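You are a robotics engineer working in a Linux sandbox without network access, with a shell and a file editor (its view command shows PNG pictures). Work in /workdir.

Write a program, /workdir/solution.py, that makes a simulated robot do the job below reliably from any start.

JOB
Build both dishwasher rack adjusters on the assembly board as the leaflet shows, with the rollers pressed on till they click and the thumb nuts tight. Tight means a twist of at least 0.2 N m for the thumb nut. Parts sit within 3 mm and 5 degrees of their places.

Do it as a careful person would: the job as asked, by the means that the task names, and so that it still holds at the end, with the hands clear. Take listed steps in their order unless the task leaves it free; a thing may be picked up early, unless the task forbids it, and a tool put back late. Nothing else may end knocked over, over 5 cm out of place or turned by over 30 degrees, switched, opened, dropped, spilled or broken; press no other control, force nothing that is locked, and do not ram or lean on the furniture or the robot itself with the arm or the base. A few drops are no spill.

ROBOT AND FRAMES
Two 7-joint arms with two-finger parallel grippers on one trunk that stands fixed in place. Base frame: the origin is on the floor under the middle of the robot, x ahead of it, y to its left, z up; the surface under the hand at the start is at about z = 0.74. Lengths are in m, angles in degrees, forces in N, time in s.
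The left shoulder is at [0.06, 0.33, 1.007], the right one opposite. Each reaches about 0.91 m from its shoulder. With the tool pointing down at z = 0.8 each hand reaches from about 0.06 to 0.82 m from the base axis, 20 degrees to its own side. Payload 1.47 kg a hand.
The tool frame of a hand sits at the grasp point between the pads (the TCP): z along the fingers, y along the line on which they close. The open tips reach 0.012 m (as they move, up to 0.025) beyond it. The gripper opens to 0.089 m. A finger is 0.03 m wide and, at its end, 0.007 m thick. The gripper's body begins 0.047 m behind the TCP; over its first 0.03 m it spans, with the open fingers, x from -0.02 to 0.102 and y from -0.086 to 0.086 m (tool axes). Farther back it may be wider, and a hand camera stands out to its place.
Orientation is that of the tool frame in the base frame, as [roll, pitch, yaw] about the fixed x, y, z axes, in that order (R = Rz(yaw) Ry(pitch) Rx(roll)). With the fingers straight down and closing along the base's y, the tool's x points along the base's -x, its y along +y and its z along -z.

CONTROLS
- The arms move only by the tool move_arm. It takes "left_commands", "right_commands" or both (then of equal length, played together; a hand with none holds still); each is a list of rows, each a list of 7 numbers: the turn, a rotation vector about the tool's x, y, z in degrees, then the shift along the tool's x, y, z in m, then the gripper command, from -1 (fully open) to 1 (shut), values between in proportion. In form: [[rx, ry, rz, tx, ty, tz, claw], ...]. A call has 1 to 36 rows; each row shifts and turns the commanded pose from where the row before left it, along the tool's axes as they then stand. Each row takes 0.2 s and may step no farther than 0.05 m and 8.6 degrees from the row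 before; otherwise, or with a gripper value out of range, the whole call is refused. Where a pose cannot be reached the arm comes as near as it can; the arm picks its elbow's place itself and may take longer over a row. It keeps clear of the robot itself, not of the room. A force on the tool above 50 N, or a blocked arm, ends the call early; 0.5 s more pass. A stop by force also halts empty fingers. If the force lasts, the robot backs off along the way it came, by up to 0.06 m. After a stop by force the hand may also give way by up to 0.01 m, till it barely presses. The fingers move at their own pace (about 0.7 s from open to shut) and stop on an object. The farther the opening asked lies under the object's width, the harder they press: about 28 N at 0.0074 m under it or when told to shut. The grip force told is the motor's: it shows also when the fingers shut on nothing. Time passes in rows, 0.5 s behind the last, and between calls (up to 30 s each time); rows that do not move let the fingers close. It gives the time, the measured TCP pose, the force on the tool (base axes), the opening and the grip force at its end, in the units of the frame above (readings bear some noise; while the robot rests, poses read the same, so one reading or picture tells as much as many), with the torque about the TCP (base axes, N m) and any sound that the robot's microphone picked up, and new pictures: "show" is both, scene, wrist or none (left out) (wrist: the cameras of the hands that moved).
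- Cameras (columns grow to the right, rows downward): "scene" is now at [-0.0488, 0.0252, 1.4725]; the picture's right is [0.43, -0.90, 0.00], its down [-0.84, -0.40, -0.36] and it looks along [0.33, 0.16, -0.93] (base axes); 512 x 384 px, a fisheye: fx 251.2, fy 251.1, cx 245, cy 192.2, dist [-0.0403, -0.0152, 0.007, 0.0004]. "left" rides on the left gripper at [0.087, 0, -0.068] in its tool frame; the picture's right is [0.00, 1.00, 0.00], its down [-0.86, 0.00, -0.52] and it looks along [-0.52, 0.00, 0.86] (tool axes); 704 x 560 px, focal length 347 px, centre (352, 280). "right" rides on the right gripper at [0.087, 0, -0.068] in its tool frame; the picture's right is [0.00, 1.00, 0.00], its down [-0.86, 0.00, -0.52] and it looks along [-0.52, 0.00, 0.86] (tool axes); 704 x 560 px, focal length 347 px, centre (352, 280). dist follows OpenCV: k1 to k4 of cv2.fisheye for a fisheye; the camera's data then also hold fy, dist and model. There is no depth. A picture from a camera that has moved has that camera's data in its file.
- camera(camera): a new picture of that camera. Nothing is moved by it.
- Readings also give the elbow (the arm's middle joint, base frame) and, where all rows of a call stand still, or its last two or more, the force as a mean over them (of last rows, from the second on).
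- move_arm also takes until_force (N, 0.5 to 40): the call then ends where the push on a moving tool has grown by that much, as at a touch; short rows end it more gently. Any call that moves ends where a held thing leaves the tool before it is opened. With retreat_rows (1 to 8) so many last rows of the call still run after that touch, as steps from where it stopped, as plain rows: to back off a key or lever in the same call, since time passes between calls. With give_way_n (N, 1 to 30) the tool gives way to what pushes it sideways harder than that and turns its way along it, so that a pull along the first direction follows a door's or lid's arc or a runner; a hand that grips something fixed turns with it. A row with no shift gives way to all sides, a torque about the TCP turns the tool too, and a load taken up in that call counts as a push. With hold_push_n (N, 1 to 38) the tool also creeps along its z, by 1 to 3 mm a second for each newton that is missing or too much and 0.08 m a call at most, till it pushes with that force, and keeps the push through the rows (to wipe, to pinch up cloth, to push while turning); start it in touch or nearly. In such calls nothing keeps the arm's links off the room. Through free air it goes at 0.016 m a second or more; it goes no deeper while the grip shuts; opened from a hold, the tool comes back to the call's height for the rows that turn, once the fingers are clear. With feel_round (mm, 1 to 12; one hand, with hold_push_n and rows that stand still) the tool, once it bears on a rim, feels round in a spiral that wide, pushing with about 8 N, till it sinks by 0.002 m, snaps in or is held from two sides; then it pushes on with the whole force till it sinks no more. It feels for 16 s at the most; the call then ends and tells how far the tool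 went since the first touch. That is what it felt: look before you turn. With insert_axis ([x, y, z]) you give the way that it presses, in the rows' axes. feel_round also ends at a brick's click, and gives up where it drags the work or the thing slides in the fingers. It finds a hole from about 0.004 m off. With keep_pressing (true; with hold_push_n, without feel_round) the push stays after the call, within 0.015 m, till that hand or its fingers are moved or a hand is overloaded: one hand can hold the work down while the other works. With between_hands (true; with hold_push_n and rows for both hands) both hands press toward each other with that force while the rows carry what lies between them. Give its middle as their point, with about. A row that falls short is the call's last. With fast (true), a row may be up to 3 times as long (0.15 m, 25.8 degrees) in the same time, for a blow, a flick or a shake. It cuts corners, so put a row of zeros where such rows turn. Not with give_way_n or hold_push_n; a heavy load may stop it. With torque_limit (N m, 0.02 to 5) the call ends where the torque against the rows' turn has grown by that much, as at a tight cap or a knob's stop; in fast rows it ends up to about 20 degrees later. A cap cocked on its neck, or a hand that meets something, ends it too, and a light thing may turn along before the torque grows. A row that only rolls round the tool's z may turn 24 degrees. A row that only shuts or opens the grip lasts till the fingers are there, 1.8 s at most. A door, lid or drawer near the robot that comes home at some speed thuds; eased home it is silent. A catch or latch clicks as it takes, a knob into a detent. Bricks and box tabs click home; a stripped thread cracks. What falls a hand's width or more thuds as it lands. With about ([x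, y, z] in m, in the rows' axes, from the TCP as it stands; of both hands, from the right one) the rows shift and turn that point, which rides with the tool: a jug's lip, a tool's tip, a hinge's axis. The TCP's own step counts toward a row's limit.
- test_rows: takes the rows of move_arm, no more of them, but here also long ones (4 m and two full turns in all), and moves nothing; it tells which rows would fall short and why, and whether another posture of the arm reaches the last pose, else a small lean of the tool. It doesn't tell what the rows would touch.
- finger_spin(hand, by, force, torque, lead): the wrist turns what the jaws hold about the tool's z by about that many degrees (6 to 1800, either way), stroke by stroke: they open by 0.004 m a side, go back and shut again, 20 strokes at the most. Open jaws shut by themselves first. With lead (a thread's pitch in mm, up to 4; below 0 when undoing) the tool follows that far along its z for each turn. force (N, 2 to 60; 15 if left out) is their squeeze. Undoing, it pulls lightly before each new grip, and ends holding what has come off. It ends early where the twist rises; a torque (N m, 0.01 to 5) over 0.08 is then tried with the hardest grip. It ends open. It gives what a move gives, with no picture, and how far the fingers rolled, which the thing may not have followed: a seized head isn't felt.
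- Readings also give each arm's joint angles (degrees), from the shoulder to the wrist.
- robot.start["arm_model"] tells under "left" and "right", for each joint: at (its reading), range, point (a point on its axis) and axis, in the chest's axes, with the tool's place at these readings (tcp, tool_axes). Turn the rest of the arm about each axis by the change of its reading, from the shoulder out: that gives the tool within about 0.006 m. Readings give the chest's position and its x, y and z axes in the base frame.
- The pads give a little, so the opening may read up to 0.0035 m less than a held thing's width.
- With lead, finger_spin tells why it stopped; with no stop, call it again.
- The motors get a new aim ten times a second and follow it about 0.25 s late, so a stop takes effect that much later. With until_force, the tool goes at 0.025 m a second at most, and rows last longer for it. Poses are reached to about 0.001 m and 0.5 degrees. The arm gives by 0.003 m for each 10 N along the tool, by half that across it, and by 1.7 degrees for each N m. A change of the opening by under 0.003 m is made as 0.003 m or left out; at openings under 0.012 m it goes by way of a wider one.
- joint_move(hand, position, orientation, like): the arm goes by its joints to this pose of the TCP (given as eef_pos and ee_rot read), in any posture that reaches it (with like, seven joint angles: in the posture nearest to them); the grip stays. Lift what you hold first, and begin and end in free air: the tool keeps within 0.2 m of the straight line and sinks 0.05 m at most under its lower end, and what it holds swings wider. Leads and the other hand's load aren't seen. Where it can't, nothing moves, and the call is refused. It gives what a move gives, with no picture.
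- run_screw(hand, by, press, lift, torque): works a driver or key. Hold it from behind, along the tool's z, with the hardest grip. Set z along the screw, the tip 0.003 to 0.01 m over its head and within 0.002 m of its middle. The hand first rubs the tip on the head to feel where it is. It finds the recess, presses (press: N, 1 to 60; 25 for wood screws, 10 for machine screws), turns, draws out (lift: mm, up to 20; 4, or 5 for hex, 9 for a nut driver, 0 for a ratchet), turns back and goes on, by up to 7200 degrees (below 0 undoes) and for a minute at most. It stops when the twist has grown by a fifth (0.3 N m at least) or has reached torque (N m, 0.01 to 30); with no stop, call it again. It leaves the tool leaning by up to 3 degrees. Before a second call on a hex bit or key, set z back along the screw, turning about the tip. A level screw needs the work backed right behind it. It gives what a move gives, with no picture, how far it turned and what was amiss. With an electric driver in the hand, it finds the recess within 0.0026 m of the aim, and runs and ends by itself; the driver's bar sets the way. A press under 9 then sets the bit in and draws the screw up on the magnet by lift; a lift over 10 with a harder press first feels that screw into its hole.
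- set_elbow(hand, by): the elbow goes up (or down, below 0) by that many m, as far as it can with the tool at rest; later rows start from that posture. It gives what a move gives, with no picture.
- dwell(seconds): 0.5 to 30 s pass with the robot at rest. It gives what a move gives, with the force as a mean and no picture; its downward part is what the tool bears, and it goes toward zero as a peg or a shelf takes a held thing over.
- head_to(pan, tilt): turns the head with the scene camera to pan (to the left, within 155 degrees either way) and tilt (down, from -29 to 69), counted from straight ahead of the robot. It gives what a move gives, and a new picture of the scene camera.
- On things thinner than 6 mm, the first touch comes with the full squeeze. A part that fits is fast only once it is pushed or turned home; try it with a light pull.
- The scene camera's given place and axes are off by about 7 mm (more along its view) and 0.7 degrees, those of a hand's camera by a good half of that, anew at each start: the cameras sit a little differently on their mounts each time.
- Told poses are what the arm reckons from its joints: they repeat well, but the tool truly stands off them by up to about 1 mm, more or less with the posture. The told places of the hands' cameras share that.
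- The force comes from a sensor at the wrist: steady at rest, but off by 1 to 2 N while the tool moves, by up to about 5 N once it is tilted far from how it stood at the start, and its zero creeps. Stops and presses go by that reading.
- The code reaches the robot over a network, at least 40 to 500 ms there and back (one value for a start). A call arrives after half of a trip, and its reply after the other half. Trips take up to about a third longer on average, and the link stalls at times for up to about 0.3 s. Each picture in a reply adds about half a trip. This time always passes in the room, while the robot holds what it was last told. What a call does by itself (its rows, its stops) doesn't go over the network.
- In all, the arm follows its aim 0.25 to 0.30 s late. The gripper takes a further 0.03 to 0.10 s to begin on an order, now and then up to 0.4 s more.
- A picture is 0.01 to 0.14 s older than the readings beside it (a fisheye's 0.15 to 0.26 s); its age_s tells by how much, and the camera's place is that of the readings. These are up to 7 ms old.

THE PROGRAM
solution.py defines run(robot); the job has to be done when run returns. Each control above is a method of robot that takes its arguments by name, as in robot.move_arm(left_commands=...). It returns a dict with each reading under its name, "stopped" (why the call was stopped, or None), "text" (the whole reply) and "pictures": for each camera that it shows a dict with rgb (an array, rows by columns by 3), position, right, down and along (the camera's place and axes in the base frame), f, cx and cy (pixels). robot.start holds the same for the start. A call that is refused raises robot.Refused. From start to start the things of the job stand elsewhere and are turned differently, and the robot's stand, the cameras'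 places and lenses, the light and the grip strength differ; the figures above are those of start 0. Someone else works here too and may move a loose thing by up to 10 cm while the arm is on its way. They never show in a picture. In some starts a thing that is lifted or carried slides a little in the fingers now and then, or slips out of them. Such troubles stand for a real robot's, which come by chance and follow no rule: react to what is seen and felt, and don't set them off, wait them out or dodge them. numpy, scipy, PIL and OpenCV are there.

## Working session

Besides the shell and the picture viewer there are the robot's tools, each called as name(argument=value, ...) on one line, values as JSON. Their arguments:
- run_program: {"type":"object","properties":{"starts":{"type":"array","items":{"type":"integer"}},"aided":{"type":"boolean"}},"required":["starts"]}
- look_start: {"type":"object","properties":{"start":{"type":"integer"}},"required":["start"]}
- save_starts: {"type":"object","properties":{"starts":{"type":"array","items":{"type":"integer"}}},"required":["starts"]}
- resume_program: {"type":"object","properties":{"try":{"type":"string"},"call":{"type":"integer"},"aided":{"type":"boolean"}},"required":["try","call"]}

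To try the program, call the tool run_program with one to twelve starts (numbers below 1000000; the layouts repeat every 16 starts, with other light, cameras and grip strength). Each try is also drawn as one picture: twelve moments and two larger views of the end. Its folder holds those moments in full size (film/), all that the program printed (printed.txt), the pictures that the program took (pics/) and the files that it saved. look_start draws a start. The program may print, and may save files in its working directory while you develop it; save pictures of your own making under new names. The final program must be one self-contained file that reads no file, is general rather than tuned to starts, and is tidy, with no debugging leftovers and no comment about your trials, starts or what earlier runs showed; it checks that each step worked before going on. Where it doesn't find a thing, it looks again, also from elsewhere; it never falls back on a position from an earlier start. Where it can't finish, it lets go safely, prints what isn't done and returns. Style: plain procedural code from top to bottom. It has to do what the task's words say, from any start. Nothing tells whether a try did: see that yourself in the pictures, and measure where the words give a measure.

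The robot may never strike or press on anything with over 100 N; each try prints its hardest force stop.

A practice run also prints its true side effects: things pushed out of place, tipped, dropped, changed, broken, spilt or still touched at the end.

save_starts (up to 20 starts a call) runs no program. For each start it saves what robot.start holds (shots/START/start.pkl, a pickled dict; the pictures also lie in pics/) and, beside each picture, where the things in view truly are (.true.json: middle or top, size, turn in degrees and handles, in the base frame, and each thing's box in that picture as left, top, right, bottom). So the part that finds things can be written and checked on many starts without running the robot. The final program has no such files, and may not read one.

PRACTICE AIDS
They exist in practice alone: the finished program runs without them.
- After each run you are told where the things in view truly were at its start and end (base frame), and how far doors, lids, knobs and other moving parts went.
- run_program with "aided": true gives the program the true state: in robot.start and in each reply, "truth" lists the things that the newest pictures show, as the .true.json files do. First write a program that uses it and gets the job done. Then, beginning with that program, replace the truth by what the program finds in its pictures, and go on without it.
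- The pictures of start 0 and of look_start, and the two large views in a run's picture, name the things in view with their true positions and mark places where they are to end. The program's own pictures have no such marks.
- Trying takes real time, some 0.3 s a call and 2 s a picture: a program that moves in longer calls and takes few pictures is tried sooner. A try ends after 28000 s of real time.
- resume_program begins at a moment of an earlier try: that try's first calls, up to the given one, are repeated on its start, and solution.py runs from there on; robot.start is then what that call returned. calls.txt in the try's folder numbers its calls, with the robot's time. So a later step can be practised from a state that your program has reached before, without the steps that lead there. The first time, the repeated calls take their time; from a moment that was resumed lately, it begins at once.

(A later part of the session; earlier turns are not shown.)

```bash
cd /workdir/dev; cat a_geom.py b_fit.py
```

```text
"""Builds two dishwasher rack adjusters on the assembly board, step by step as the leaflet shows."""
import itertools

import cv2
import numpy as np
from scipy.optimize import least_squares
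from scipy.spatial import ConvexHull
from scipy.spatial.transform import Rotation

MM = 0.001
UP = np.array([0.0, 0.0, 1.0])


# ---------------------------------------------------------------- frames

def frame(position=(0, 0, 0), turn=(0, 0, 0)):
    """A 4 x 4 pose from a position and a rotation vector in degrees."""
    pose = np.eye(4)
    pose[:3, :3] = Rotation.from_rotvec(turn, degrees=True).as_matrix()
    pose[:3, 3] = position
    return pose


def flat(x, y, z, yaw=0.0):
    return frame((x, y, z), (0, 0, yaw))


def inverse(pose):
    return np.linalg.inv(pose)


def carry(pose, points):
    return np.asarray(points, float) @ pose[:3, :3].T + pose[:3, 3]


def shifted(pose, shift):
    return frame(shift) @ pose


def raised(pose, height):
    return shifted(pose, UP * height)


def turned(pose, turn, centre):
    """The pose turned about a point by a rotation vector in base axes."""
    return frame(centre, turn) @ frame(-np.asarray(centre)) @ pose


def turn_of(pose):
    return Rotation.from_matrix(pose[:3, :3]).as_rotvec(degrees=True)


def wrap(angle):
    return (angle + 180.0) % 360.0 - 180.0


def yaw_of(pose):
    return np.degrees(np.arctan2(pose[1, 0] - pose[0, 1], pose[0, 0] + pose[1, 1]))


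def levelled(pose, like):
    """The pose laid flat at the height of another."""
    return flat(pose[0, 3], pose[1, 3], like[2, 3], yaw_of(pose))


def lean_of(pose):
    return np.degrees(np.arccos(np.clip(pose[2, 2], -1, 1)))


def apart(a, b):
    """Level distance between two poses."""
    return np.linalg.norm(a[:2, 3] - b[:2, 3])


# ---------------------------------------------------------------- shapes of the things (mm)

def block(x0, x1, y0, y1, z0, z1):
    return {"corners": np.array(list(itertools.product((x0, x1), (y0, y1), (z0, z1)))) * MM, "block": True}


def circle(x, y, z, radius, count):
    angle = np.arange(count) * 2 * np.pi / count
    out = np.stack([np.cos(angle), np.sin(angle), 0 * angle], 1)
    return (np.array([x, y, z]) + radius * out) * MM, np.cross(UP, out)


def drum(x, y, z0, z1, r0, r1=None):
    r1 = r0 if r1 is None else r1
    corners = np.vstack([circle(x, y, z0, r0, 16)[0], circle(x, y, z1, r1, 16)[0]])
    return {"corners": corners, "drum": (x, y, z0, z1, r0, r1)}


def stroke(a, b, spacing):
    """Points along a straight edge, with its direction."""
    length = np.linalg.norm(b - a)
    count = max(1, int(length / spacing))
    share = (np.arange(count) + 0.5) / count
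    return a + np.outer(share, b - a), np.tile((b - a) / length, (count, 1))


def depth_outside(shape, points):
    """How far each point lies outside the shape (below 0: inside), in the shape's frame."""
    planes = shape["planes"]
    return np.maximum.reduceat(points @ planes[:, :3].T + planes[:, 3], shape["first"], axis=1).min(1)


def build(solids, holes=(), lines=(), spacing=1.5):
    """A shape: convex solids, the edges that show on them, and lines printed on it."""
    hulls = [ConvexHull(s["corners"]) for s in solids]
    planes = [np.unique(hull.equations.round(7), axis=0) for hull in hulls]
    shape = {"solids": solids, "holes": holes, "planes": np.vstack(planes),
             "first": np.cumsum([0] + [len(p) for p in planes[:-1]]),
             "corners": np.vstack([s["corners"] for s in solids])}
    edges = [(np.zeros((0, 3)), np.zeros((0, 3)))]

    def add_edge(points, along, one, other):
        side = 0.15 * MM * (one - other)
        keep = (depth_outside(shape, points + side) > 0) == (depth_outside(shape, points - side) > 0)
        edges.append((points[keep], along[keep]))

    for solid in solids:
        corners = solid["corners"]
        if "block" in solid:
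            for a, b in itertools.combinations(corners, 2):
                if np.sum(a != b) == 1:
                    outward = np.diag(np.sign(a - corners.mean(0)))[a == b]
                    add_edge(*stroke(a, b, spacing * MM), *outward)
        elif "drum" in solid:
            x, y, z0, z1, r0, r1 = solid["drum"]
            for z, radius, end in ((z0, r0, -UP), (z1, r1, UP)):
                points, along = circle(x, y, z, radius, max(12, int(6.3 * radius / spacing)))
                add_edge(points, along, np.cross(along, UP), end)
    edges += [circle(*hole, max(16, int(6.3 * hole[3] / spacing))) for hole in holes]
    printed = [stroke(np.array(a) * MM, np.array(b) * MM, spacing * MM) for a, b in lines]
    shape["points"] = np.vstack([points for points, _ in edges + printed])
    shape["along"] = np.vstack([along for _, along in edges + printed])
    shape["printed"] = np.arange(len(shape["points"])) >= sum(len(points) for points, _ in edges)
    shape["bounds"] = [(s["corners"].mean(0), np.linalg.norm(s["corners"] - s["corners"].mean(0), axis=1).max() + MM)
                       for s in solids]
    shape["middle"] = np.average([middle for middle, _ in shape["bounds"]], 0, [hull.volume for hull in hulls])
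    shape["height"] = shape["corners"][:, 2].max()
    shape["radius"] = np.linalg.norm(shape["corners"][:, :2], axis=1).max()
    return shape


def joined(pieces):
    """One shape made of (shape, shift) pairs."""
    solids, holes = [], []
    for shape, shift in pieces:
        x, y, z = shift / MM
        holes += [np.add(hole, (x, y, z, 0)) for hole in shape["holes"]]
        solids += [drum(*np.add(solid["drum"], (x, y, z, z, 0, 0))) if "drum" in solid
                   else dict(solid, corners=solid["corners"] + shift) for solid in shape["solids"]]
    return build(solids, holes, spacing=2)


def pin(x, y, z0, z1, radius, chamfer, tip):
    return [drum(x, y, z0, z1 - chamfer, radius), drum(x, y, z1 - chamfer, z1, radius, tip)]


STATIONS = {"left": 78, "right": -78}
AXLES = ((51, 50), (51, -50))
STUDS = ((24.85, -14), (-60.2, -14))
PAWL_PIN = (8.35, -11)
SPRING_POST = (-36.1, -13)
OUTLINE = ((71, 72), (71, -72), (31, -72), (31, -30), (-71, -30), (-71, 30), (31, 30), (31, 72))
BOARD_PINS = [s for middle in STATIONS.values() for y in (-22, 22) for s in pin(53, middle + y, 0, 10, 4, 3, 2)]

SHAPES = {
    "board pins": build(BOARD_PINS),
    "board": build(
        [block(-85.5, 84.5, -160, 160, -20, 0)] + BOARD_PINS,
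        lines=[((a[0], a[1] + middle, 0), (b[0], b[1] + middle, 0)) for middle in STATIONS.values()
               for a, b in zip(OUTLINE, OUTLINE[1:] + OUTLINE[:1])], spacing=3),
    "tray": build([block(-160, 160, -120, -116.5, 0, 10), block(-160, 160, 116.5, 120, 0, 10),
                   block(-160, -156.5, -120, 120, 0, 10), block(156.5, 160, -120, 120, 0, 10)], spacing=5),
    "tray outline": build([block(-160, 160, -120, 120, 9.5, 10)], spacing=5),
    "carrier": build(
        [block(33, 69, -70, 70, 0, 5), block(-69, 33, -28, 28, 0, 5), block(-53.6, 29.6, 22.6, 25.8, 5, 11),
         block(-53.6, -50.6, 4.4, 22.6, 5, 11), block(26.6, 29.6, 4.4, 22.6, 5, 11),
         block(-50.6, -42, 4.4, 7.4, 5, 11), block(18, 26.6, 4.4, 7.4, 5, 11), block(-15.5, -5.5, -20, -17, 5, 11),
         drum(-62.1, 22, 5, 20, 3), drum(34, 20, 5, 20, 3)]
        + pin(*PAWL_PIN, 5, 19, 3, 1, 2) + pin(*SPRING_POST, 5, 23, 3, 0.8, 2.2)
        + [s for at in AXLES for s in [drum(*at, 5, 6, 7)] + pin(*at, 6, 18.2, 3.9, 1.2, 2.7)]
        + [s for at in STUDS for s in [drum(*at, 5, 20, 5.5)] + pin(*at, 20, 36.2, 3, 1, 2)],
        holes=[(53, 22, 5, 4.5), (53, -22, 5, 4.5)], spacing=2),
    "roller": build([drum(0, 0, 1.2, 8, 15.2, 12.3), drum(0, 0, 8, 15.6, 12.3, 15.1)], spacing=1),
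    "slider": build([block(-38, 38, -7, 7, 0, 14)]
                    + [block(x - 3, x + 3, -11.5, -7, 0, 14) for x in (-21, -7, 7, 21)]),
    "pawl": build([drum(0, 0, 0, 14, 7), block(-22.7, -3, -4, 4, 0, 14),
                   block(-22.2, -17.5, 4, 17.3, 0, 14)], holes=[(0, 0, 14, 3.5)], spacing=1),
    "spring": build([drum(0, 0, 0.5, 11, 5.8)], holes=[(0, 0, 11, 4.4)], spacing=0.7),
    "button": build([drum(0, 0, 0, 2.5, 10), drum(0, 0, 2.5, 16.6, 7.8, 7.1)], spacing=1),
    "cover": build([block(-53, 53, -28, 28, 0, 4), block(-31.4, 31.4, 9.2, 20.8, 4, 16)],
                   holes=[hole for z in (0, 4)
                          for hole in ((41, -14, z, 3.8), (-44.2, -14, z, 3.8), (-20.2, -13, z, 8.8))]),
    "nut": build([drum(0, 0, 0, 3, 8), drum(0, 0, 3, 15, 5.8), drum(0, 0, 15, 24, 12.9)],
                 holes=[(0, 0, 24, 3.2)], spacing=1),
}


def tip_depth(opening):
    """How far the finger tips reach beyond the TCP: the fingers swing on links."""
    return np.sqrt(0.055 ** 2 - (opening / 2 - 0.0089) ** 2) - 0.030


def fingers(opening):
    """The two fingers and their links as a shape in the tool's frame."""
    half, tip = opening / 2 / MM, tip_depth(opening) / MM
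    sections = (((15.5, half, half + 7.5, tip), (15.5, half, half + 13, tip - 42)),
                ((17, half + 5, half + 20, tip - 37), (19, half, half + 28, tip - 48), (20, 0, 66, -60)))
    return build([{"corners": np.array([(sx * x, side * y, z) for x, y0, y1, z in cuts
                                        for y in (y0, y1) for sx in (-1, 1)]) * MM}
                  for cuts in sections for side in (-1, 1)])


# ---------------------------------------------------------------- fitting shapes to pictures

def project(view, points):
    local = (points - view["camera"][:3, 3]) @ view["camera"][:3, :3]
    return local[..., :2] / np.maximum(local[..., 2:], 0.01) * view["f"] + view["centre"]


def on_level(view, pixels, z):
    """Where the rays through these pixels meet the level z."""
    slope = (np.asarray(pixels, float) - view["centre"]) / view["f"]
    rays = np.concatenate([slope, np.ones_like(slope[..., :1])], -1) @ view["camera"][:3, :3].T
    eye = view["camera"][:3, 3]
    return eye + rays * ((z - eye[2]) / np.minimum(rays[..., 2:], -0.05))


def sample(image, pixels):
    pixels = pixels.astype(np.float32)
    return cv2.remap(image, pixels[..., 0], pixels[..., 1], cv2.INTER_LINEAR, borderMode=cv2.BORDER_REPLICATE)


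def hidden(shape, pose, points, eye, slack):
    """Which points the shape hides from the eye, with its faces moved outward by slack."""
    back = inverse(pose)
    points, eye = carry(back, points), carry(back, eye)
    rays = (points - eye) / np.linalg.norm(points - eye, axis=1, keepdims=True)
    behind = np.zeros(len(points), bool)
    for planes, (middle, radius) in zip(np.split(shape["planes"], shape["first"][1:]), shape["bounds"]):
        near = np.flatnonzero(~behind & ((rays @ (middle - eye)) ** 2 > (middle - eye) @ (middle - eye) - radius ** 2))
        at_point = points[near] @ planes[:, :3].T + planes[:, 3] - slack
        slope = planes[:, :3] @ eye + planes[:, 3] - slack - at_point
        crossing = -at_point / np.where(np.abs(slope) < 1e-12, 1e-12, slope)
        enter = crossing.max(1, where=slope <= -1e-12, initial=0.0)
        behind[near] = enter < crossing.min(1, where=slope > -1e-12, initial=1.0)
    return behind


def visible_edges(view, shape, pose, others, margin=6):
    """The edge points that show in the picture: their places on the shape, pixels, normals and kind."""
    eye = view["camera"][:3, 3]
    local_eye = carry(inverse(pose), eye)
    edges = [(shape["points"], shape["along"])]
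    for solid in shape["solids"]:
        if "drum" in solid and solid["drum"][3] - solid["drum"][2] >= 2.5:
            x, y, z0, z1, r0, r1 = np.array(solid["drum"]) * MM
            toward = local_eye[:2] - (x, y)
            radius_at_eye = r0 + (r1 - r0) * (local_eye[2] - z0) / (z1 - z0)
            if abs(radius_at_eye) < 0.8 * np.linalg.norm(toward):
                for side in (-1, 1):
                    angle = np.arctan2(toward[1], toward[0]) + side * np.arccos(radius_at_eye / np.linalg.norm(toward))
                    out = np.array([np.cos(angle), np.sin(angle), 0])
                    edges.append(stroke((x, y, z0) + r0 * out, (x, y, z1) + r1 * out, 1.2 * MM))
    points = np.vstack([p for p, _ in edges])
    along = np.vstack([a for _, a in edges])
    printed = np.pad(shape["printed"], (0, len(points) - len(shape["printed"])))
    world = carry(pose, points)
    pixels = project(view, world)
    step = project(view, carry(pose, points + along * 0.2 * MM)) - pixels
    normals = step[:, ::-1] * (1, -1) / (np.linalg.norm(step, axis=1, keepdims=True) + 1e-9)
    keep = np.flatnonzero(((pixels > margin) & (pixels + margin < view["rgb"].shape[1::-1])).all(1))
    blockers = [(shape, pose, -0.12 * MM), (view["fingers"], view["tool"], 0.3 * MM)]
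    for blocker, place, slack in blockers + [(s, p, 0.3 * MM) for s, p in others]:
        if len(keep):
            keep = keep[~hidden(blocker, place, world[keep], eye, slack)]
    return points[keep], pixels[keep], normals[keep], printed[keep]


def edge_strength(view, pixels, normals, printed, reach):
    """Offsets along the normals, and how strongly an edge (or a dark printed line) shows at each."""
    offsets = np.arange(-np.ceil(reach) - 2, np.ceil(reach) + 2.1, 0.5)
    spots = pixels[:, None] + offsets[None, :, None] * normals[:, None]
    sideways = (normals[:, ::-1] * (1, -1))[:, None]
    colours = sum(sample(view["smooth"], spots + k * sideways) for k in (-1, 0, 1)) / 3
    step = np.linalg.norm(colours[:, 5:-3] - colours[:, 3:-5], axis=2)
    grey = colours.sum(2)
    line = np.maximum(grey[:, 8:] + grey[:, :-8] - 2 * grey[:, 4:-4], 0) / 4
    return offsets[4:-4], np.where(printed[:, None], line, step)


def match_edges(view, shape, pose, others, reach):
    """Pairs each visible edge point with the nearest clear edge in the picture."""
    points, pixels, normals, printed = visible_edges(view, shape, pose, others)
    if len(points) == 0:
        return points, pixels, normals, np.zeros(0)
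    offsets, strength = edge_strength(view, pixels, normals, printed, reach + 1)
    inner = strength[:, 1:-1]
    peaks = np.where((inner >= strength[:, :-2]) & (inner > strength[:, 2:]), inner, 0)
    best = np.argmax(np.sqrt(peaks) * np.exp(-0.7 * (offsets[1:-1] / reach) ** 2), axis=1) + 1
    rows = np.arange(len(points))
    before, top, after = (strength[rows, best + k] for k in (-1, 0, 1))
    fraction = np.clip((after - before) / np.maximum(2 * (2 * top - before - after), 1e-6), -0.5, 0.5)
    found = pixels + normals * (offsets[best] + 0.5 * fraction)[:, None]
    return points, found, normals, np.clip((peaks[rows, best - 1] - 3) / 15, 0, 1)


def fit(views, shape, pose, spread, others=(), reach=5.0, axes=np.eye(4), pivot=None):
    """Moves the shape onto its edges in the pictures.

    spread tells how far it may be off: three shifts (mm) and three turns (degrees) in the given axes.
    Returns the pose and the share of its visible edges that the pictures bear out.
    """
    base = frame(carry(pose, shape["middle"]) if pivot is None else pivot)
    base[:3, :3] = axes[:3, :3]
    local, scale = inverse(base) @ pose, np.array(spread, float) * ([MM] * 3 + [1] * 3)

    def placed(change):
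        return base @ frame(*np.split(change * scale, 2)) @ local

    def misfit(change):
        moved = placed(change)
        return np.concatenate([((project(view, carry(moved, points)) - found) * normals).sum(1)
                               for view, (points, found, normals, _) in zip(views, matches)])

    change = np.zeros(6)
    for width in np.geomspace(reach, 1.5, 5):
        matches = [match_edges(view, shape, placed(change), others, width) for view in views]
        weight = np.concatenate([match[3] for match in matches])
        if len(weight) < 12:
            return pose, 0.0
        for narrowing in (1.0, 0.6, 0.35):
            error = misfit(change)
            slopes = np.stack([misfit(change + step) - error for step in np.eye(6) * 0.01], 1) / 0.01
            trust = 0.5 * weight / (1 + (error / (width * narrowing)) ** 2) ** 2
            change -= np.linalg.solve(slopes.T * trust @ slopes + np.eye(6), slopes.T * trust @ error + change)
    return placed(change), np.mean((np.abs(misfit(change)) < 1.0) & (weight > 0.15))


def best_fit(views, shape, guesses, spread, others=(), reach=5.0, **options):
    """The best borne out of the fits from several first guesses."""
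    return max((fit(views, shape, guess, spread, others, reach, **options) for guess in guesses),
               key=lambda result: result[1])
```

```bash
cd /workdir/dev; cat c_move.py d_see.py e_setup.py
```

```text
# ---------------------------------------------------------------- moving the arms

HANDS = ("left", "right")
SIDE = {"left": 1, "right": -1}
OPEN = 0.0887
REACH = 0.634
REST_JOINTS = [-55, 40, 60, 105, -50, 55, 40]
WRIST_BENT = 10.0
SAFE = 0.87
REST_HEIGHT = 0.93
ARMS = {}
WORLD = {}


def tool_pose(position, yaw=0.0, tilt=0.0):
    """Fingers down and the camera on the far side; tilt leans the fingers away from the robot."""
    return frame(position, (0, 0, yaw)) @ frame(turn=(0, -tilt, 0)) @ frame(turn=(180, 0, 0))


def spare_reach(hand, pose):
    """How much farther the arm could stretch at this tool pose."""
    axis = pose[:3, 2]
    arm = pose[:3, 3] - 0.247 * axis - (0.06, 0.33 * SIDE[hand], 1.007)
    along = arm @ axis
    return REACH - np.hypot(along, np.linalg.norm(arm - along * axis) - 0.076)


def within_reach(hand, pose):
    """The pose, drawn toward the shoulder as far as the arm needs."""
    while spare_reach(hand, pose) < 0.005:
        inward = np.array([0.06, 0.33 * SIDE[hand], pose[2, 3]]) - pose[:3, 3]
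        pose = shifted(pose, 0.004 * inward / np.linalg.norm(inward))
    return pose


def take_readings(reply):
    for hand, arm in ARMS.items():
        arm["pose"] = frame(reply[hand + "_eef_pos"])
        arm["pose"][:3, :3] = Rotation.from_euler("xyz", reply[hand + "_ee_rot"], degrees=True).as_matrix()
        arm["force"] = np.array(reply.get(hand + "_mean force", reply[hand + "_ft_force"]))
        arm["moment"] = np.array(reply[hand + "_moment"])
        arm["opening"] = reply[hand + "_grip_width"]
        arm["grip"] = reply[hand + "_grasp_force"]
        arm["joints"] = reply[hand + "_joint angles"]
    WORLD["heard"] += str(reply.get("heard", ""))
    return reply


def between(start, end, step, turn):
    """Evenly spaced poses from start to end, the end included."""
    shift, rotation = end[:3, 3] - start[:3, 3], turn_of(end @ inverse(start))
    count = max(1, int(np.ceil(max(np.linalg.norm(shift) / step, np.linalg.norm(rotation) / turn))))
    return [shifted(turned(start, rotation * k / count, start[:3, 3]), shift * k / count)
            for k in range(1, count + 1)]


def mismatch(a, b):
    """How far two poses differ, with half a degree counted as a millimetre."""
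    change = inverse(a) @ b
    return np.hypot(np.linalg.norm(change[:3, 3]), 2 * MM * np.linalg.norm(turn_of(change)))


def move(robot, hand, goals, opening=None, step=0.04, turn=8.0, still=0, **options):
    """Leads the tool through the poses; returns the last reply, which tells why it stopped early."""
    arm = ARMS[hand]
    if opening is not None:
        arm["claw"] = float(np.clip(1 - 2 * opening / OPEN, -1, 1))
    path = [arm["aim"]]
    for goal in goals:
        path += between(path[-1], goal, step, turn)
    path += [path[-1]] * still
    for first in range(1, len(path), 36):
        rows, aim = [], arm["aim"]
        for pose in path[first:first + 36]:
            change = inverse(aim) @ pose
            rotation, shift = turn_of(change).round(1), change[:3, 3].round(4)
            rows.append([*rotation.tolist(), *shift.tolist(), arm["claw"]])
            aim = aim @ frame(shift, rotation)
        reply = take_readings(robot.move_arm(**{hand + "_commands": rows}, **options))
        if reply["stopped"]:
            passed = [pose for pair in zip(path[first - 1:first + 35], path[first:]) for pose in between(*pair, 0.0002, 0.5)]
            aim = min(passed, key=lambda pose: mismatch(pose, arm["pose"]))
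        astray = mismatch(aim, arm["pose"]) > 0.005 and np.linalg.norm(arm["force"]) < 4
        arm["aim"] = arm["pose"] if astray else aim
        if reply["stopped"] or astray:
            break
    return reply


def rest(robot, hand, rows=1):
    return move(robot, hand, [], still=rows)


def set_opening(robot, hand, opening):
    return move(robot, hand, [], opening=opening, still=1)


def circles(pose, radii):
    """Poses a sixth of a turn apart on level circles round a pose."""
    return [shifted(pose, carry(flat(0, 0, 0, 60 * k), (radius, 0, 0))) for k, radius in enumerate(radii)]


def aim_for(hand, goal):
    """What to ask of the arm so that it comes to the goal, going by how far it has lately stood off its aim."""
    return ARMS[hand]["offset"] @ goal


def note_offset(hand, weight):
    arm = ARMS[hand]
    expected = aim_for(hand, arm["pose"])
    better = turned(expected, weight * turn_of(arm["aim"] @ inverse(expected)), expected[:3, 3])
    arm["offset"] = shifted(better, weight * (arm["aim"][:3, 3] - expected[:3, 3])) @ inverse(arm["pose"])


def steer(robot, hand, goal, tolerance=0.6 * MM, tries=3):
    """Brings the tool to the goal by its readings; the joints stick a little, so these are averaged."""
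    arm = ARMS[hand]
    for count in range(tries):
        note_offset(hand, 1 / (count + 1))
        move(robot, hand, [aim_for(hand, goal)], step=0.01, still=1)
        trace("  steer", (goal[:3, 3] - arm["pose"][:3, 3]) / MM, turn_of(goal @ inverse(arm["pose"])))
        if mismatch(goal, arm["pose"]) < 1.5 * tolerance:
            break
    note_offset(hand, 1 / (count + 2))


def aloft(hand, pose, height):
    return within_reach(hand, raised(pose, max(0.0, height - pose[2, 3])))


def arrived(hand, goal):
    return mismatch(goal, ARMS[hand]["pose"]) < 0.008


def travel(robot, hand, goal, opening=None):
    """Takes the empty hand up, across, and down to the goal; the arm changes its posture where that is in the way."""
    arm = ARMS[hand]
    for stuck in (False, True):
        if stuck or arm["joints"][5] < WRIST_BENT:
            move(robot, hand, [aloft(hand, arm["aim"], REST_HEIGHT)])
            take_posture(robot, hand)
        if opening is not None and arm["aim"][2, 3] < SAFE - 0.002:
            move(robot, hand, [aloft(hand, arm["aim"], SAFE)])
        path = [aloft(hand, arm["aim"], SAFE), aloft(hand, goal, SAFE), goal]
        if move(robot, hand, path, opening=opening, still=3)["stopped"] or arrived(hand, goal):
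            return
        trace("## not arrived", mismatch(goal, arm["pose"]), arm["joints"])


def rest_pose(hand):
    return tool_pose((0.58, WORLD["middle"] + 0.33 * SIDE[hand], REST_HEIGHT), 0, 10)


def take_posture(robot, hand):
    """Brings the arm to its rest pose with the elbow out and every joint well inside its range."""
    arm = ARMS[hand]
    goal = rest_pose(hand)
    for _ in range(3):
        try:
            angles = Rotation.from_matrix(goal[:3, :3]).as_euler("xyz", degrees=True)
            take_readings(robot.joint_move(hand=hand, position=goal[:3, 3].tolist(), orientation=angles.tolist(),
                                           like=REST_JOINTS))
            arm["aim"] = arm["pose"]
            if apart(arm["pose"], goal) < 0.01:
                return
        except robot.Refused as refusal:
            print("joint move refused:", refusal)
        halfway = (goal[:3, 3] - arm["aim"][:3, 3]) * (0.7, 0.7, 0) + 0.03 * UP
        move(robot, hand, [turned(shifted(arm["aim"], halfway), (0, 0, -20), arm["aim"][:3, 3] + halfway)])
    raise RuntimeError("the %s arm can't take its working posture" % hand)


def go_home(robot, hand):
    travel(robot, hand, rest_pose(hand))
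    take_posture(robot, hand)


def told_camera(picture):
    pose = frame(picture["position"])
    pose[:3, :3] = Rotation.from_matrix(np.stack([picture[k] for k in ("right", "down", "along")], 1)).as_matrix()
    return pose


def look(robot, hand):
    """A picture of the hand's camera with its corrected place, less the strip where the gripper's body may show."""
    arm = ARMS[hand]
    picture = robot.camera(camera=hand)["pictures"][hand]
    told = told_camera(picture)
    rgb = picture["rgb"][:len(picture["rgb"]) * 9 // 10]
    smooth = cv2.GaussianBlur(rgb.astype(np.float32), (0, 0), 0.7)
    return {"rgb": rgb, "smooth": smooth, "hsv": cv2.cvtColor(smooth / 255, cv2.COLOR_RGB2HSV),
            "f": picture["f"], "centre": np.array([picture["cx"], picture["cy"]]),
            "told": told, "camera": told @ arm["correction"], "tool": told @ inverse(arm["mount"]),
            "fingers": fingers(arm["opening"])}


def viewpoint(hand, target, distance, yaw=0.0, tilt=20.0):
    """A reachable tool pose from which the camera sees the target clear of the fingers."""
    pose = tool_pose((0, 0, 0), yaw, tilt)
    camera = pose @ ARMS[hand]["mount"]
    return within_reach(hand, shifted(pose, np.asarray(target) - carry(camera, (0, -0.15 * distance, distance))))


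# ---------------------------------------------------------------- finding things in pictures

# Ranges of hue (degrees), saturation and value.
COLOURS = {
    "board": [(28, 60, 0.15, 0.68, 0.55, 1)],
    "tray": [(75, 198, 0.15, 1, 0, 1)],
    "carrier": [(0, 360, 0, 0.15, 0.2, 1), (195, 420, 0, 0.28, 0.15, 1)],
    "cover": [(203, 240, 0.3, 1, 0.2, 1)],
    "slider": [(44, 68, 0.62, 1, 0.3, 1), (36, 68, 0.74, 1, 0.3, 1), (52, 68, 0.4, 1, 0.8, 1)],
    "pawl": [(340, 371, 0.45, 1, 0.2, 1)],
    "roller": [(0, 360, 0, 0.12, 0.75, 1), (0, 360, 0, 0.2, 0.55, 1)],
    "nut": [(12, 42, 0.72, 1, 0.4, 1), (14, 36, 0.55, 1, 0.9, 1), (14, 44, 0.33, 1, 0.85, 1)],
    "button": [(0, 360, 0, 1, 0, 0.14), (0, 360, 0, 0.3, 0, 0.33), (340, 420, 0, 1, 0, 0.52)],
    "spring": [(0, 360, 0, 0.12, 0.15, 1), (0, 360, 0, 0.24, 0.15, 1)],
}
KINDS = ("carrier", "cover", "slider", "pawl", "roller", "nut", "button", "spring")
ROUND = ("roller", "nut", "button", "spring")
DIRECTIONS = 12
BORDER = 200


def colour_mask(view, ranges):
    """Which pixels have a colour within these ranges."""
    hue, saturation, value = np.moveaxis(view["hsv"], 2, 0)
    mask = np.zeros(hue.shape, bool)
    for h0, h1, s0, s1, v0, v1 in ranges:
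        mask |= ((hue - h0) % 360 <= h1 - h0) & (saturation >= s0) & (saturation <= s1) & (value >= v0) & (value <= v1)
    square = np.ones((3, 3), np.uint8)
    mask = cv2.morphologyEx(mask.astype(np.uint8), cv2.MORPH_CLOSE, square, iterations=2)
    return cv2.morphologyEx(mask, cv2.MORPH_OPEN, square)


def silhouette(view, things):
    """The pixels that these (shape, pose) pairs cover."""
    mask = np.zeros(view["rgb"].shape[:2], np.uint8)
    for shape, pose in things:
        for solid in shape["solids"]:
            pixels = np.clip(project(view, carry(pose, solid["corners"])), -3000, 3000)
            cv2.fillConvexPoly(mask, cv2.convexHull(np.round(pixels * 8).astype(np.int32)), 1, shift=3)
    return mask


def finger_mask(view, margin):
    return cv2.dilate(silhouette(view, [(view["fingers"], view["tool"])]), np.ones((2 * margin + 1,) * 2, np.uint8))


def edge_maps(view, cell):
    """For each direction, how clearly an edge faces that way in each cell; middling where nothing can be seen."""
    known = view.setdefault("edges", {})
    if not known:
        gx, gy = (cv2.Sobel(view["smooth"], -1, *order, scale=1 / 8) for order in ((1, 0), (0, 1)))
        xx, xy, yy = (np.einsum("ijk,ijk->ij", *pair) for pair in ((gx, gx), (gx, gy), (gy, gy)))
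        angles = np.arange(DIRECTIONS, dtype=np.float32) * np.float32(np.pi / DIRECTIONS)
        strength = np.stack([np.sqrt(np.abs(c * c * xx + 2 * c * s * xy + s * s * yy))
                             for c, s in zip(np.cos(angles), np.sin(angles))])
        maps = np.clip((strength - 3) / 15, 0, 1) * (strength > 0.95 * strength.max(0))
        maps[:, finger_mask(view, 3) > 0] = 0.4
        known[1] = np.pad(maps, ((0, 0), (BORDER, BORDER), (BORDER, BORDER)), constant_values=0.4)
    if cell not in known:
        known[cell] = [cv2.dilate(m, np.ones((2 * cell - 1,) * 2, np.uint8))[::cell, ::cell].copy() for m in known[1]]
    return known[cell]


def slide_over(view, shape, poses, point, span):
    """Slides the shape's edges over the picture, up to span from the point: (score, pose) for each of the poses."""
    pixels_per_metre = view["f"] / np.linalg.norm(point - view["camera"][:3, 3])
    cell = int(np.clip(shape["radius"] * pixels_per_metre / 25, 1, 5))
    reach = int(min(span * pixels_per_metre, 90) / cell) + 1
    maps = edge_maps(view, cell)
    open_view = dict(view, tool=raised(view["tool"], 10.0))
    results = []
    for pose in poses:
        _, pixels, normals, _ = visible_edges(open_view, shape, pose, (), margin=-90)
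        facing = np.round(np.arctan2(normals[:, 1], normals[:, 0]) / np.pi * DIRECTIONS).astype(int) % DIRECTIONS
        corners = np.round((pixels + BORDER) / cell).astype(int) - reach
        total = np.zeros((2 * reach + 1,) * 2, np.float32)
        for direction, (column, row) in zip(facing, corners):
            total += maps[direction][row:row + 2 * reach + 1, column:column + 2 * reach + 1]
        _, score, _, at = cv2.minMaxLoc(cv2.blur(total, (2, 2)))
        moved = on_level(view, project(view, point) + (np.array(at) - 0.5 - reach) * cell, point[2])
        results.append((score / max(len(pixels), 1), shifted(pose, moved - point)))
    return sorted(results, key=lambda result: -result[0]), cell


def shown_share(view, shape, pose, others=()):
    """How much of the shape's outline is in the picture and not behind something."""
    whole = visible_edges(dict(view, tool=raised(view["tool"], 10.0)), shape, pose, (), margin=-1000)[0]
    return len(visible_edges(view, shape, pose, others)[0]) / max(len(whole), 1)


def blobs(view, kind, others):
    """Patches of the kind's colour: first by each of its ranges alone, then by more and more of them together."""
    free = (1 - finger_mask(view, 4)) * (1 - silhouette(view, others))
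    ranges = COLOURS[kind]
    for chosen in [[one] for one in ranges] + [ranges[:count + 1] for count in range(1, len(ranges))]:
        labels = cv2.connectedComponents(colour_mask(view, chosen) * free)[1]
        for label in np.flatnonzero(np.bincount(labels.ravel())[1:] > 40) + 1:
            yield labels == label


def over(kind, pose, point, margin=0.0):
    """Whether the point lies over the board or tray at this pose."""
    return np.all(np.abs(carry(inverse(pose), point)[:2]) < SHAPES[kind]["corners"].max(0)[:2] + margin)


def overlap(one, other):
    return np.sum(one & other) / max(np.sum(one | other), 1)


def spot(view, kind, tray, others):
    """The parts of this kind that the picture shows upright on the tray."""
    shape = SHAPES[kind]
    middle = shape["middle"]
    yaws = (0,) if kind in ROUND else range(0, 360, 6)
    found = []
    for blob in blobs(view, kind, others):
        for _ in range(2):
            blob &= silhouette(view, [(shape, pose) for pose in found]) == 0
            if blob.sum() < 40:
                break
            point = on_level(view, np.argwhere(blob).mean(0)[::-1], tray[2, 3] + middle[2])
            if not over("tray", tray, point, 0.015):
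                break
            poses = [flat(*point, yaw) @ frame(-middle) for yaw in yaws]
            area = max(silhouette(view, [(shape, poses[0])]).sum(), 1)
            if not 0.12 < blob.sum() / area < 3:
                break
            guesses, cell = slide_over(view, shape, poses, point, min(1.2 * shape["radius"], 0.03))
            distinct = []
            for score, pose in guesses:
                if score > max(0.42, 0.8 * guesses[0][0]) and all(
                        abs(wrap(yaw_of(pose) - yaw_of(other))) > 15 for other in distinct):
                    distinct.append(pose)
            spread = (4, 4, 0.3, 0.05, 0.05, 0.01 if kind in ROUND else 4)
            fits = [fit([view], shape, pose, spread, others, reach=2 + 1.5 * cell) for pose in distinct[:4]]
            pose, support = max(fits, default=(poses[0], 0.0),
                                key=lambda result: result[1] + overlap(blob, silhouette(view, [(shape, result[0])])))
            if (support < 0.6 or shown_share(view, shape, pose, others) < 0.6
                    or np.sum(blob * silhouette(view, [(shape, pose)])) < 0.12 * area
                    or any(apart(pose, other) < shape["radius"] for other in found)):
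                break
            found.append(pose)
    return found


# ---------------------------------------------------------------- the board, the trays and the loose parts

BOARD_THICKNESS = 0.020
TRAY_FLOOR = 0.004


def find_slab(views, kind, z, y_range):
    """The best place for the board or a tray on a map of the desk, and how well it fits (0 to 1)."""
    cell, half = 0.003, SHAPES[kind]["corners"].max(0)[:2]
    xs, ys = np.arange(0.3, 1.1, cell), np.arange(-0.9, 0.9, cell)
    grid = np.stack([*np.meshgrid(xs, ys, indexing="ij"), np.full((len(xs), len(ys)), z)], -1)
    votes = np.zeros(grid.shape[:2], np.float32)
    for view in views:
        seen = 1.0 - finger_mask(view, 12)
        seen[[0, -1]] = seen[:, [0, -1]] = 0
        votes += sample(((colour_mask(view, COLOURS[kind]) * 2.0 - 1) * seen).astype(np.float32), project(view, grid))
    votes = np.clip(votes, -1, 1)
    span = np.arange(-0.24, 0.2401, cell)
    across = np.stack(np.meshgrid(span, span, indexing="ij"), -1)
    best = (-1.0, None)
    for yaw in range(-30, 31, 2):
        outside = (np.abs(across @ flat(0, 0, 0, yaw)[:2, :2]) - half).max(-1)
        pattern = np.select([outside < -0.02, outside < 0, outside < 0.015], [0.3, 1.0, -1.0]).astype(np.float32)
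        score = cv2.filter2D(votes, -1, pattern / np.abs(pattern).sum(), borderType=cv2.BORDER_CONSTANT)
        score[:, (ys < y_range[0]) | (ys > y_range[1])] = -1
        row, column = np.unravel_index(score.argmax(), score.shape)
        if score[row, column] > best[0]:
            best = (score[row, column], flat(xs[row], ys[column], z, yaw))
    return best[1], best[0]


def look_at(robot, hand, target, distance, yaw=0.0, tilt=20.0):
    travel(robot, hand, viewpoint(hand, target, distance, yaw, tilt), OPEN)
    return look(robot, hand)


def find_board(robot):
    """Looks from more and more places till the board stands out."""
    views = []
    for y in (0.17, 0.0, 0.4):
        for hand in HANDS:
            views.append(look_at(robot, hand, (0.68, y * SIDE[hand], WORLD["desk"]), 0.34))
            travel(robot, hand, rest_pose(hand))
        board, score = find_slab(views, "board", WORLD["desk"] + BOARD_THICKNESS, (-0.5, 0.5))
        trace("board", board[:3, 3], yaw_of(board), score)
        if score > 0.55:
            return board
    raise RuntimeError("the assembly board is not to be seen")


def calibrate(robot, hand, board):
    """Finds how the hand's camera truly sits, and the board as this arm reckons it, from the printed outlines."""
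    arm, shape = ARMS[hand], SHAPES["board"]
    target = carry(board, (-0.01, 0.07 * SIDE[hand], 0))
    for distance in (0.19, 0.23, 0.17):
        matches = []
        for yaw, tilt in ((75, 5), (0, 38), (0, 0), (-75, 5), (-20, 22)):
            view = look_at(robot, hand, target, distance, yaw * SIDE[hand], tilt)
            guesses = [shifted(board, depth * view["camera"][:3, 2]) for depth in (-0.012, 0, 0.012)]
            guesses = [fit([view], shape, guess, (6, 6, 6, 0.4, 0.4, 2), reach=16)[0] for guess in guesses]
            pose, support = best_fit([view], shape, guesses, (3, 3, 3, 0.5, 0.5, 1))
            trace("calibration view", hand, support, pose[:3, 3], turn_of(pose), arm["joints"])
            if support > 0.55:
                matches.append((view, *match_edges(view, shape, pose, (), 1.5)))
        if len(matches) < 4:
            continue

        def unpack(values):
            return frame(values[:3] * MM, values[3:6]), board @ flat(*values[6:9] * MM, values[9])

        def misfit(values):
            correction, pose = unpack(values)
            errors = [values[:6] / ([10] * 3 + [1] * 3), values[10:]]
            for (view, points, found, normals, weight), slop in zip(matches, values[10:].reshape(-1, 6)):
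                camera = view["told"] @ frame(slop[:3] * 0.15 * MM, slop[3:] * 0.03) @ correction
                error = ((project(dict(view, camera=camera), carry(pose, points)) - found) * normals).sum(1)
                errors.append(np.arcsinh(error * weight * 2) / 2)
            return np.concatenate(errors)

        result = least_squares(misfit, np.zeros(10 + 6 * len(matches)), x_scale="jac")
        trace("calibration", hand, result.x[:10], np.abs(result.x[10:]).max(), np.median(np.abs(result.fun)))
        if np.median(np.abs(result.fun)) < 0.55:
            arm["correction"], arm["board"] = unpack(result.x)
            WORLD["desk"] = arm["board"][2, 3] - BOARD_THICKNESS
            return
    raise RuntimeError("the %s camera can't make out the board's outlines" % hand)


def find_tray(robot, hand):
    """Finds the tray on this hand's side of the board."""
    arm, views = ARMS[hand], []
    y = arm["board"][1, 3]
    for x, aside in ((0.0, 0.31), (-0.1, 0.25), (0.0, 0.45)):
        views.append(look_at(robot, hand, carry(arm["board"], (x, aside * SIDE[hand], 0)), 0.29, tilt=20))
        tray, score = find_slab(views, "tray", WORLD["desk"] + TRAY_FLOOR, sorted((y, y + SIDE[hand])))
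        patch = cv2.GaussianBlur(colour_mask(views[-1], COLOURS["tray"]) * np.float32(255), (0, 0), 1.0)
        tray, support = fit([dict(views[-1], smooth=np.dstack([patch] * 3))], SHAPES["tray outline"], tray,
                            (6, 6, 0.01, 0.01, 0.01, 3), reach=14)
        trace("tray", hand, tray[:3, 3], yaw_of(tray), score, support)
        if score > 0.3 and support > 0.45:
            arm["tray"] = tray
            return
    raise RuntimeError("the %s tray is not to be seen" % hand)


def ground(hand, point):
    """The height of the board, the tray's floor or the desk at this point."""
    places = [("board", ARMS[hand]["board"])] + [("tray", arm["tray"]) for arm in ARMS.values()]
    return max([WORLD["desk"]] + [pose[2, 3] for kind, pose in places if over(kind, pose, point)])


def shapes_of(parts):
    return [(SHAPES[kind], pose) for kind, pose in parts]


def note_parts(view, parts, hand, kinds):
    """The list of loose parts, brought up to date by the picture, with any new ones of these kinds on the tray."""
    tray, kept = ARMS[hand]["tray"], []
    for kind, pose in parts:
        others = shapes_of(part for part in parts if part[1] is not pose)
        if shown_share(view, SHAPES[kind], pose, others) > 0.75:
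            spread = (2, 2, 0.1, 0.05, 0.05, 0.01 if kind in ROUND else 2)
            seen, support = fit([view], SHAPES[kind], pose, spread, others)
            if support < 0.4:
                trace("gone", kind, support)
                continue
            pose = levelled(seen, pose)
        kept.append((kind, pose))
    for kind in kinds:
        for pose in spot(view, kind, tray, shapes_of(kept)):
            if all(depth_outside(shape, carry(inverse(place), carry(pose, [UP * 0.002])))[0] > 0.002
                   for shape, place in shapes_of(kept)):
                kept.append((kind, levelled(pose, tray)))
    return kept


def survey(robot, hand):
    """Looks the tray over, from further sides while a part that is still needed is missing."""
    arm = ARMS[hand]
    arm["loose"] = []
    for number, (x, y, yaw) in enumerate(((0.07, 0, 0), (-0.10, 0, 0), (-0.01, 0, 0), (0.09, 0.06, 50),
                                          (-0.09, 0.06, 50), (-0.09, -0.06, -50), (0.09, -0.06, -50))):
        view = look_at(robot, hand, carry(arm["tray"], (x, y, 0)), 0.22, yaw, 22 if x > 0 else 10)
        arm["loose"] = note_parts(view, arm["loose"], hand, [kind for kind in KINDS if kind in arm["needed"]])
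        kinds = [kind for kind, _ in arm["loose"]]
        if number > 0 and all(kinds.count(kind) >= arm["needed"].count(kind) for kind in KINDS):
            break
    trace("survey", hand, number, [(k, *np.round(p[:2, 3], 4).tolist(), round(yaw_of(p))) for k, p in arm["loose"]])
```

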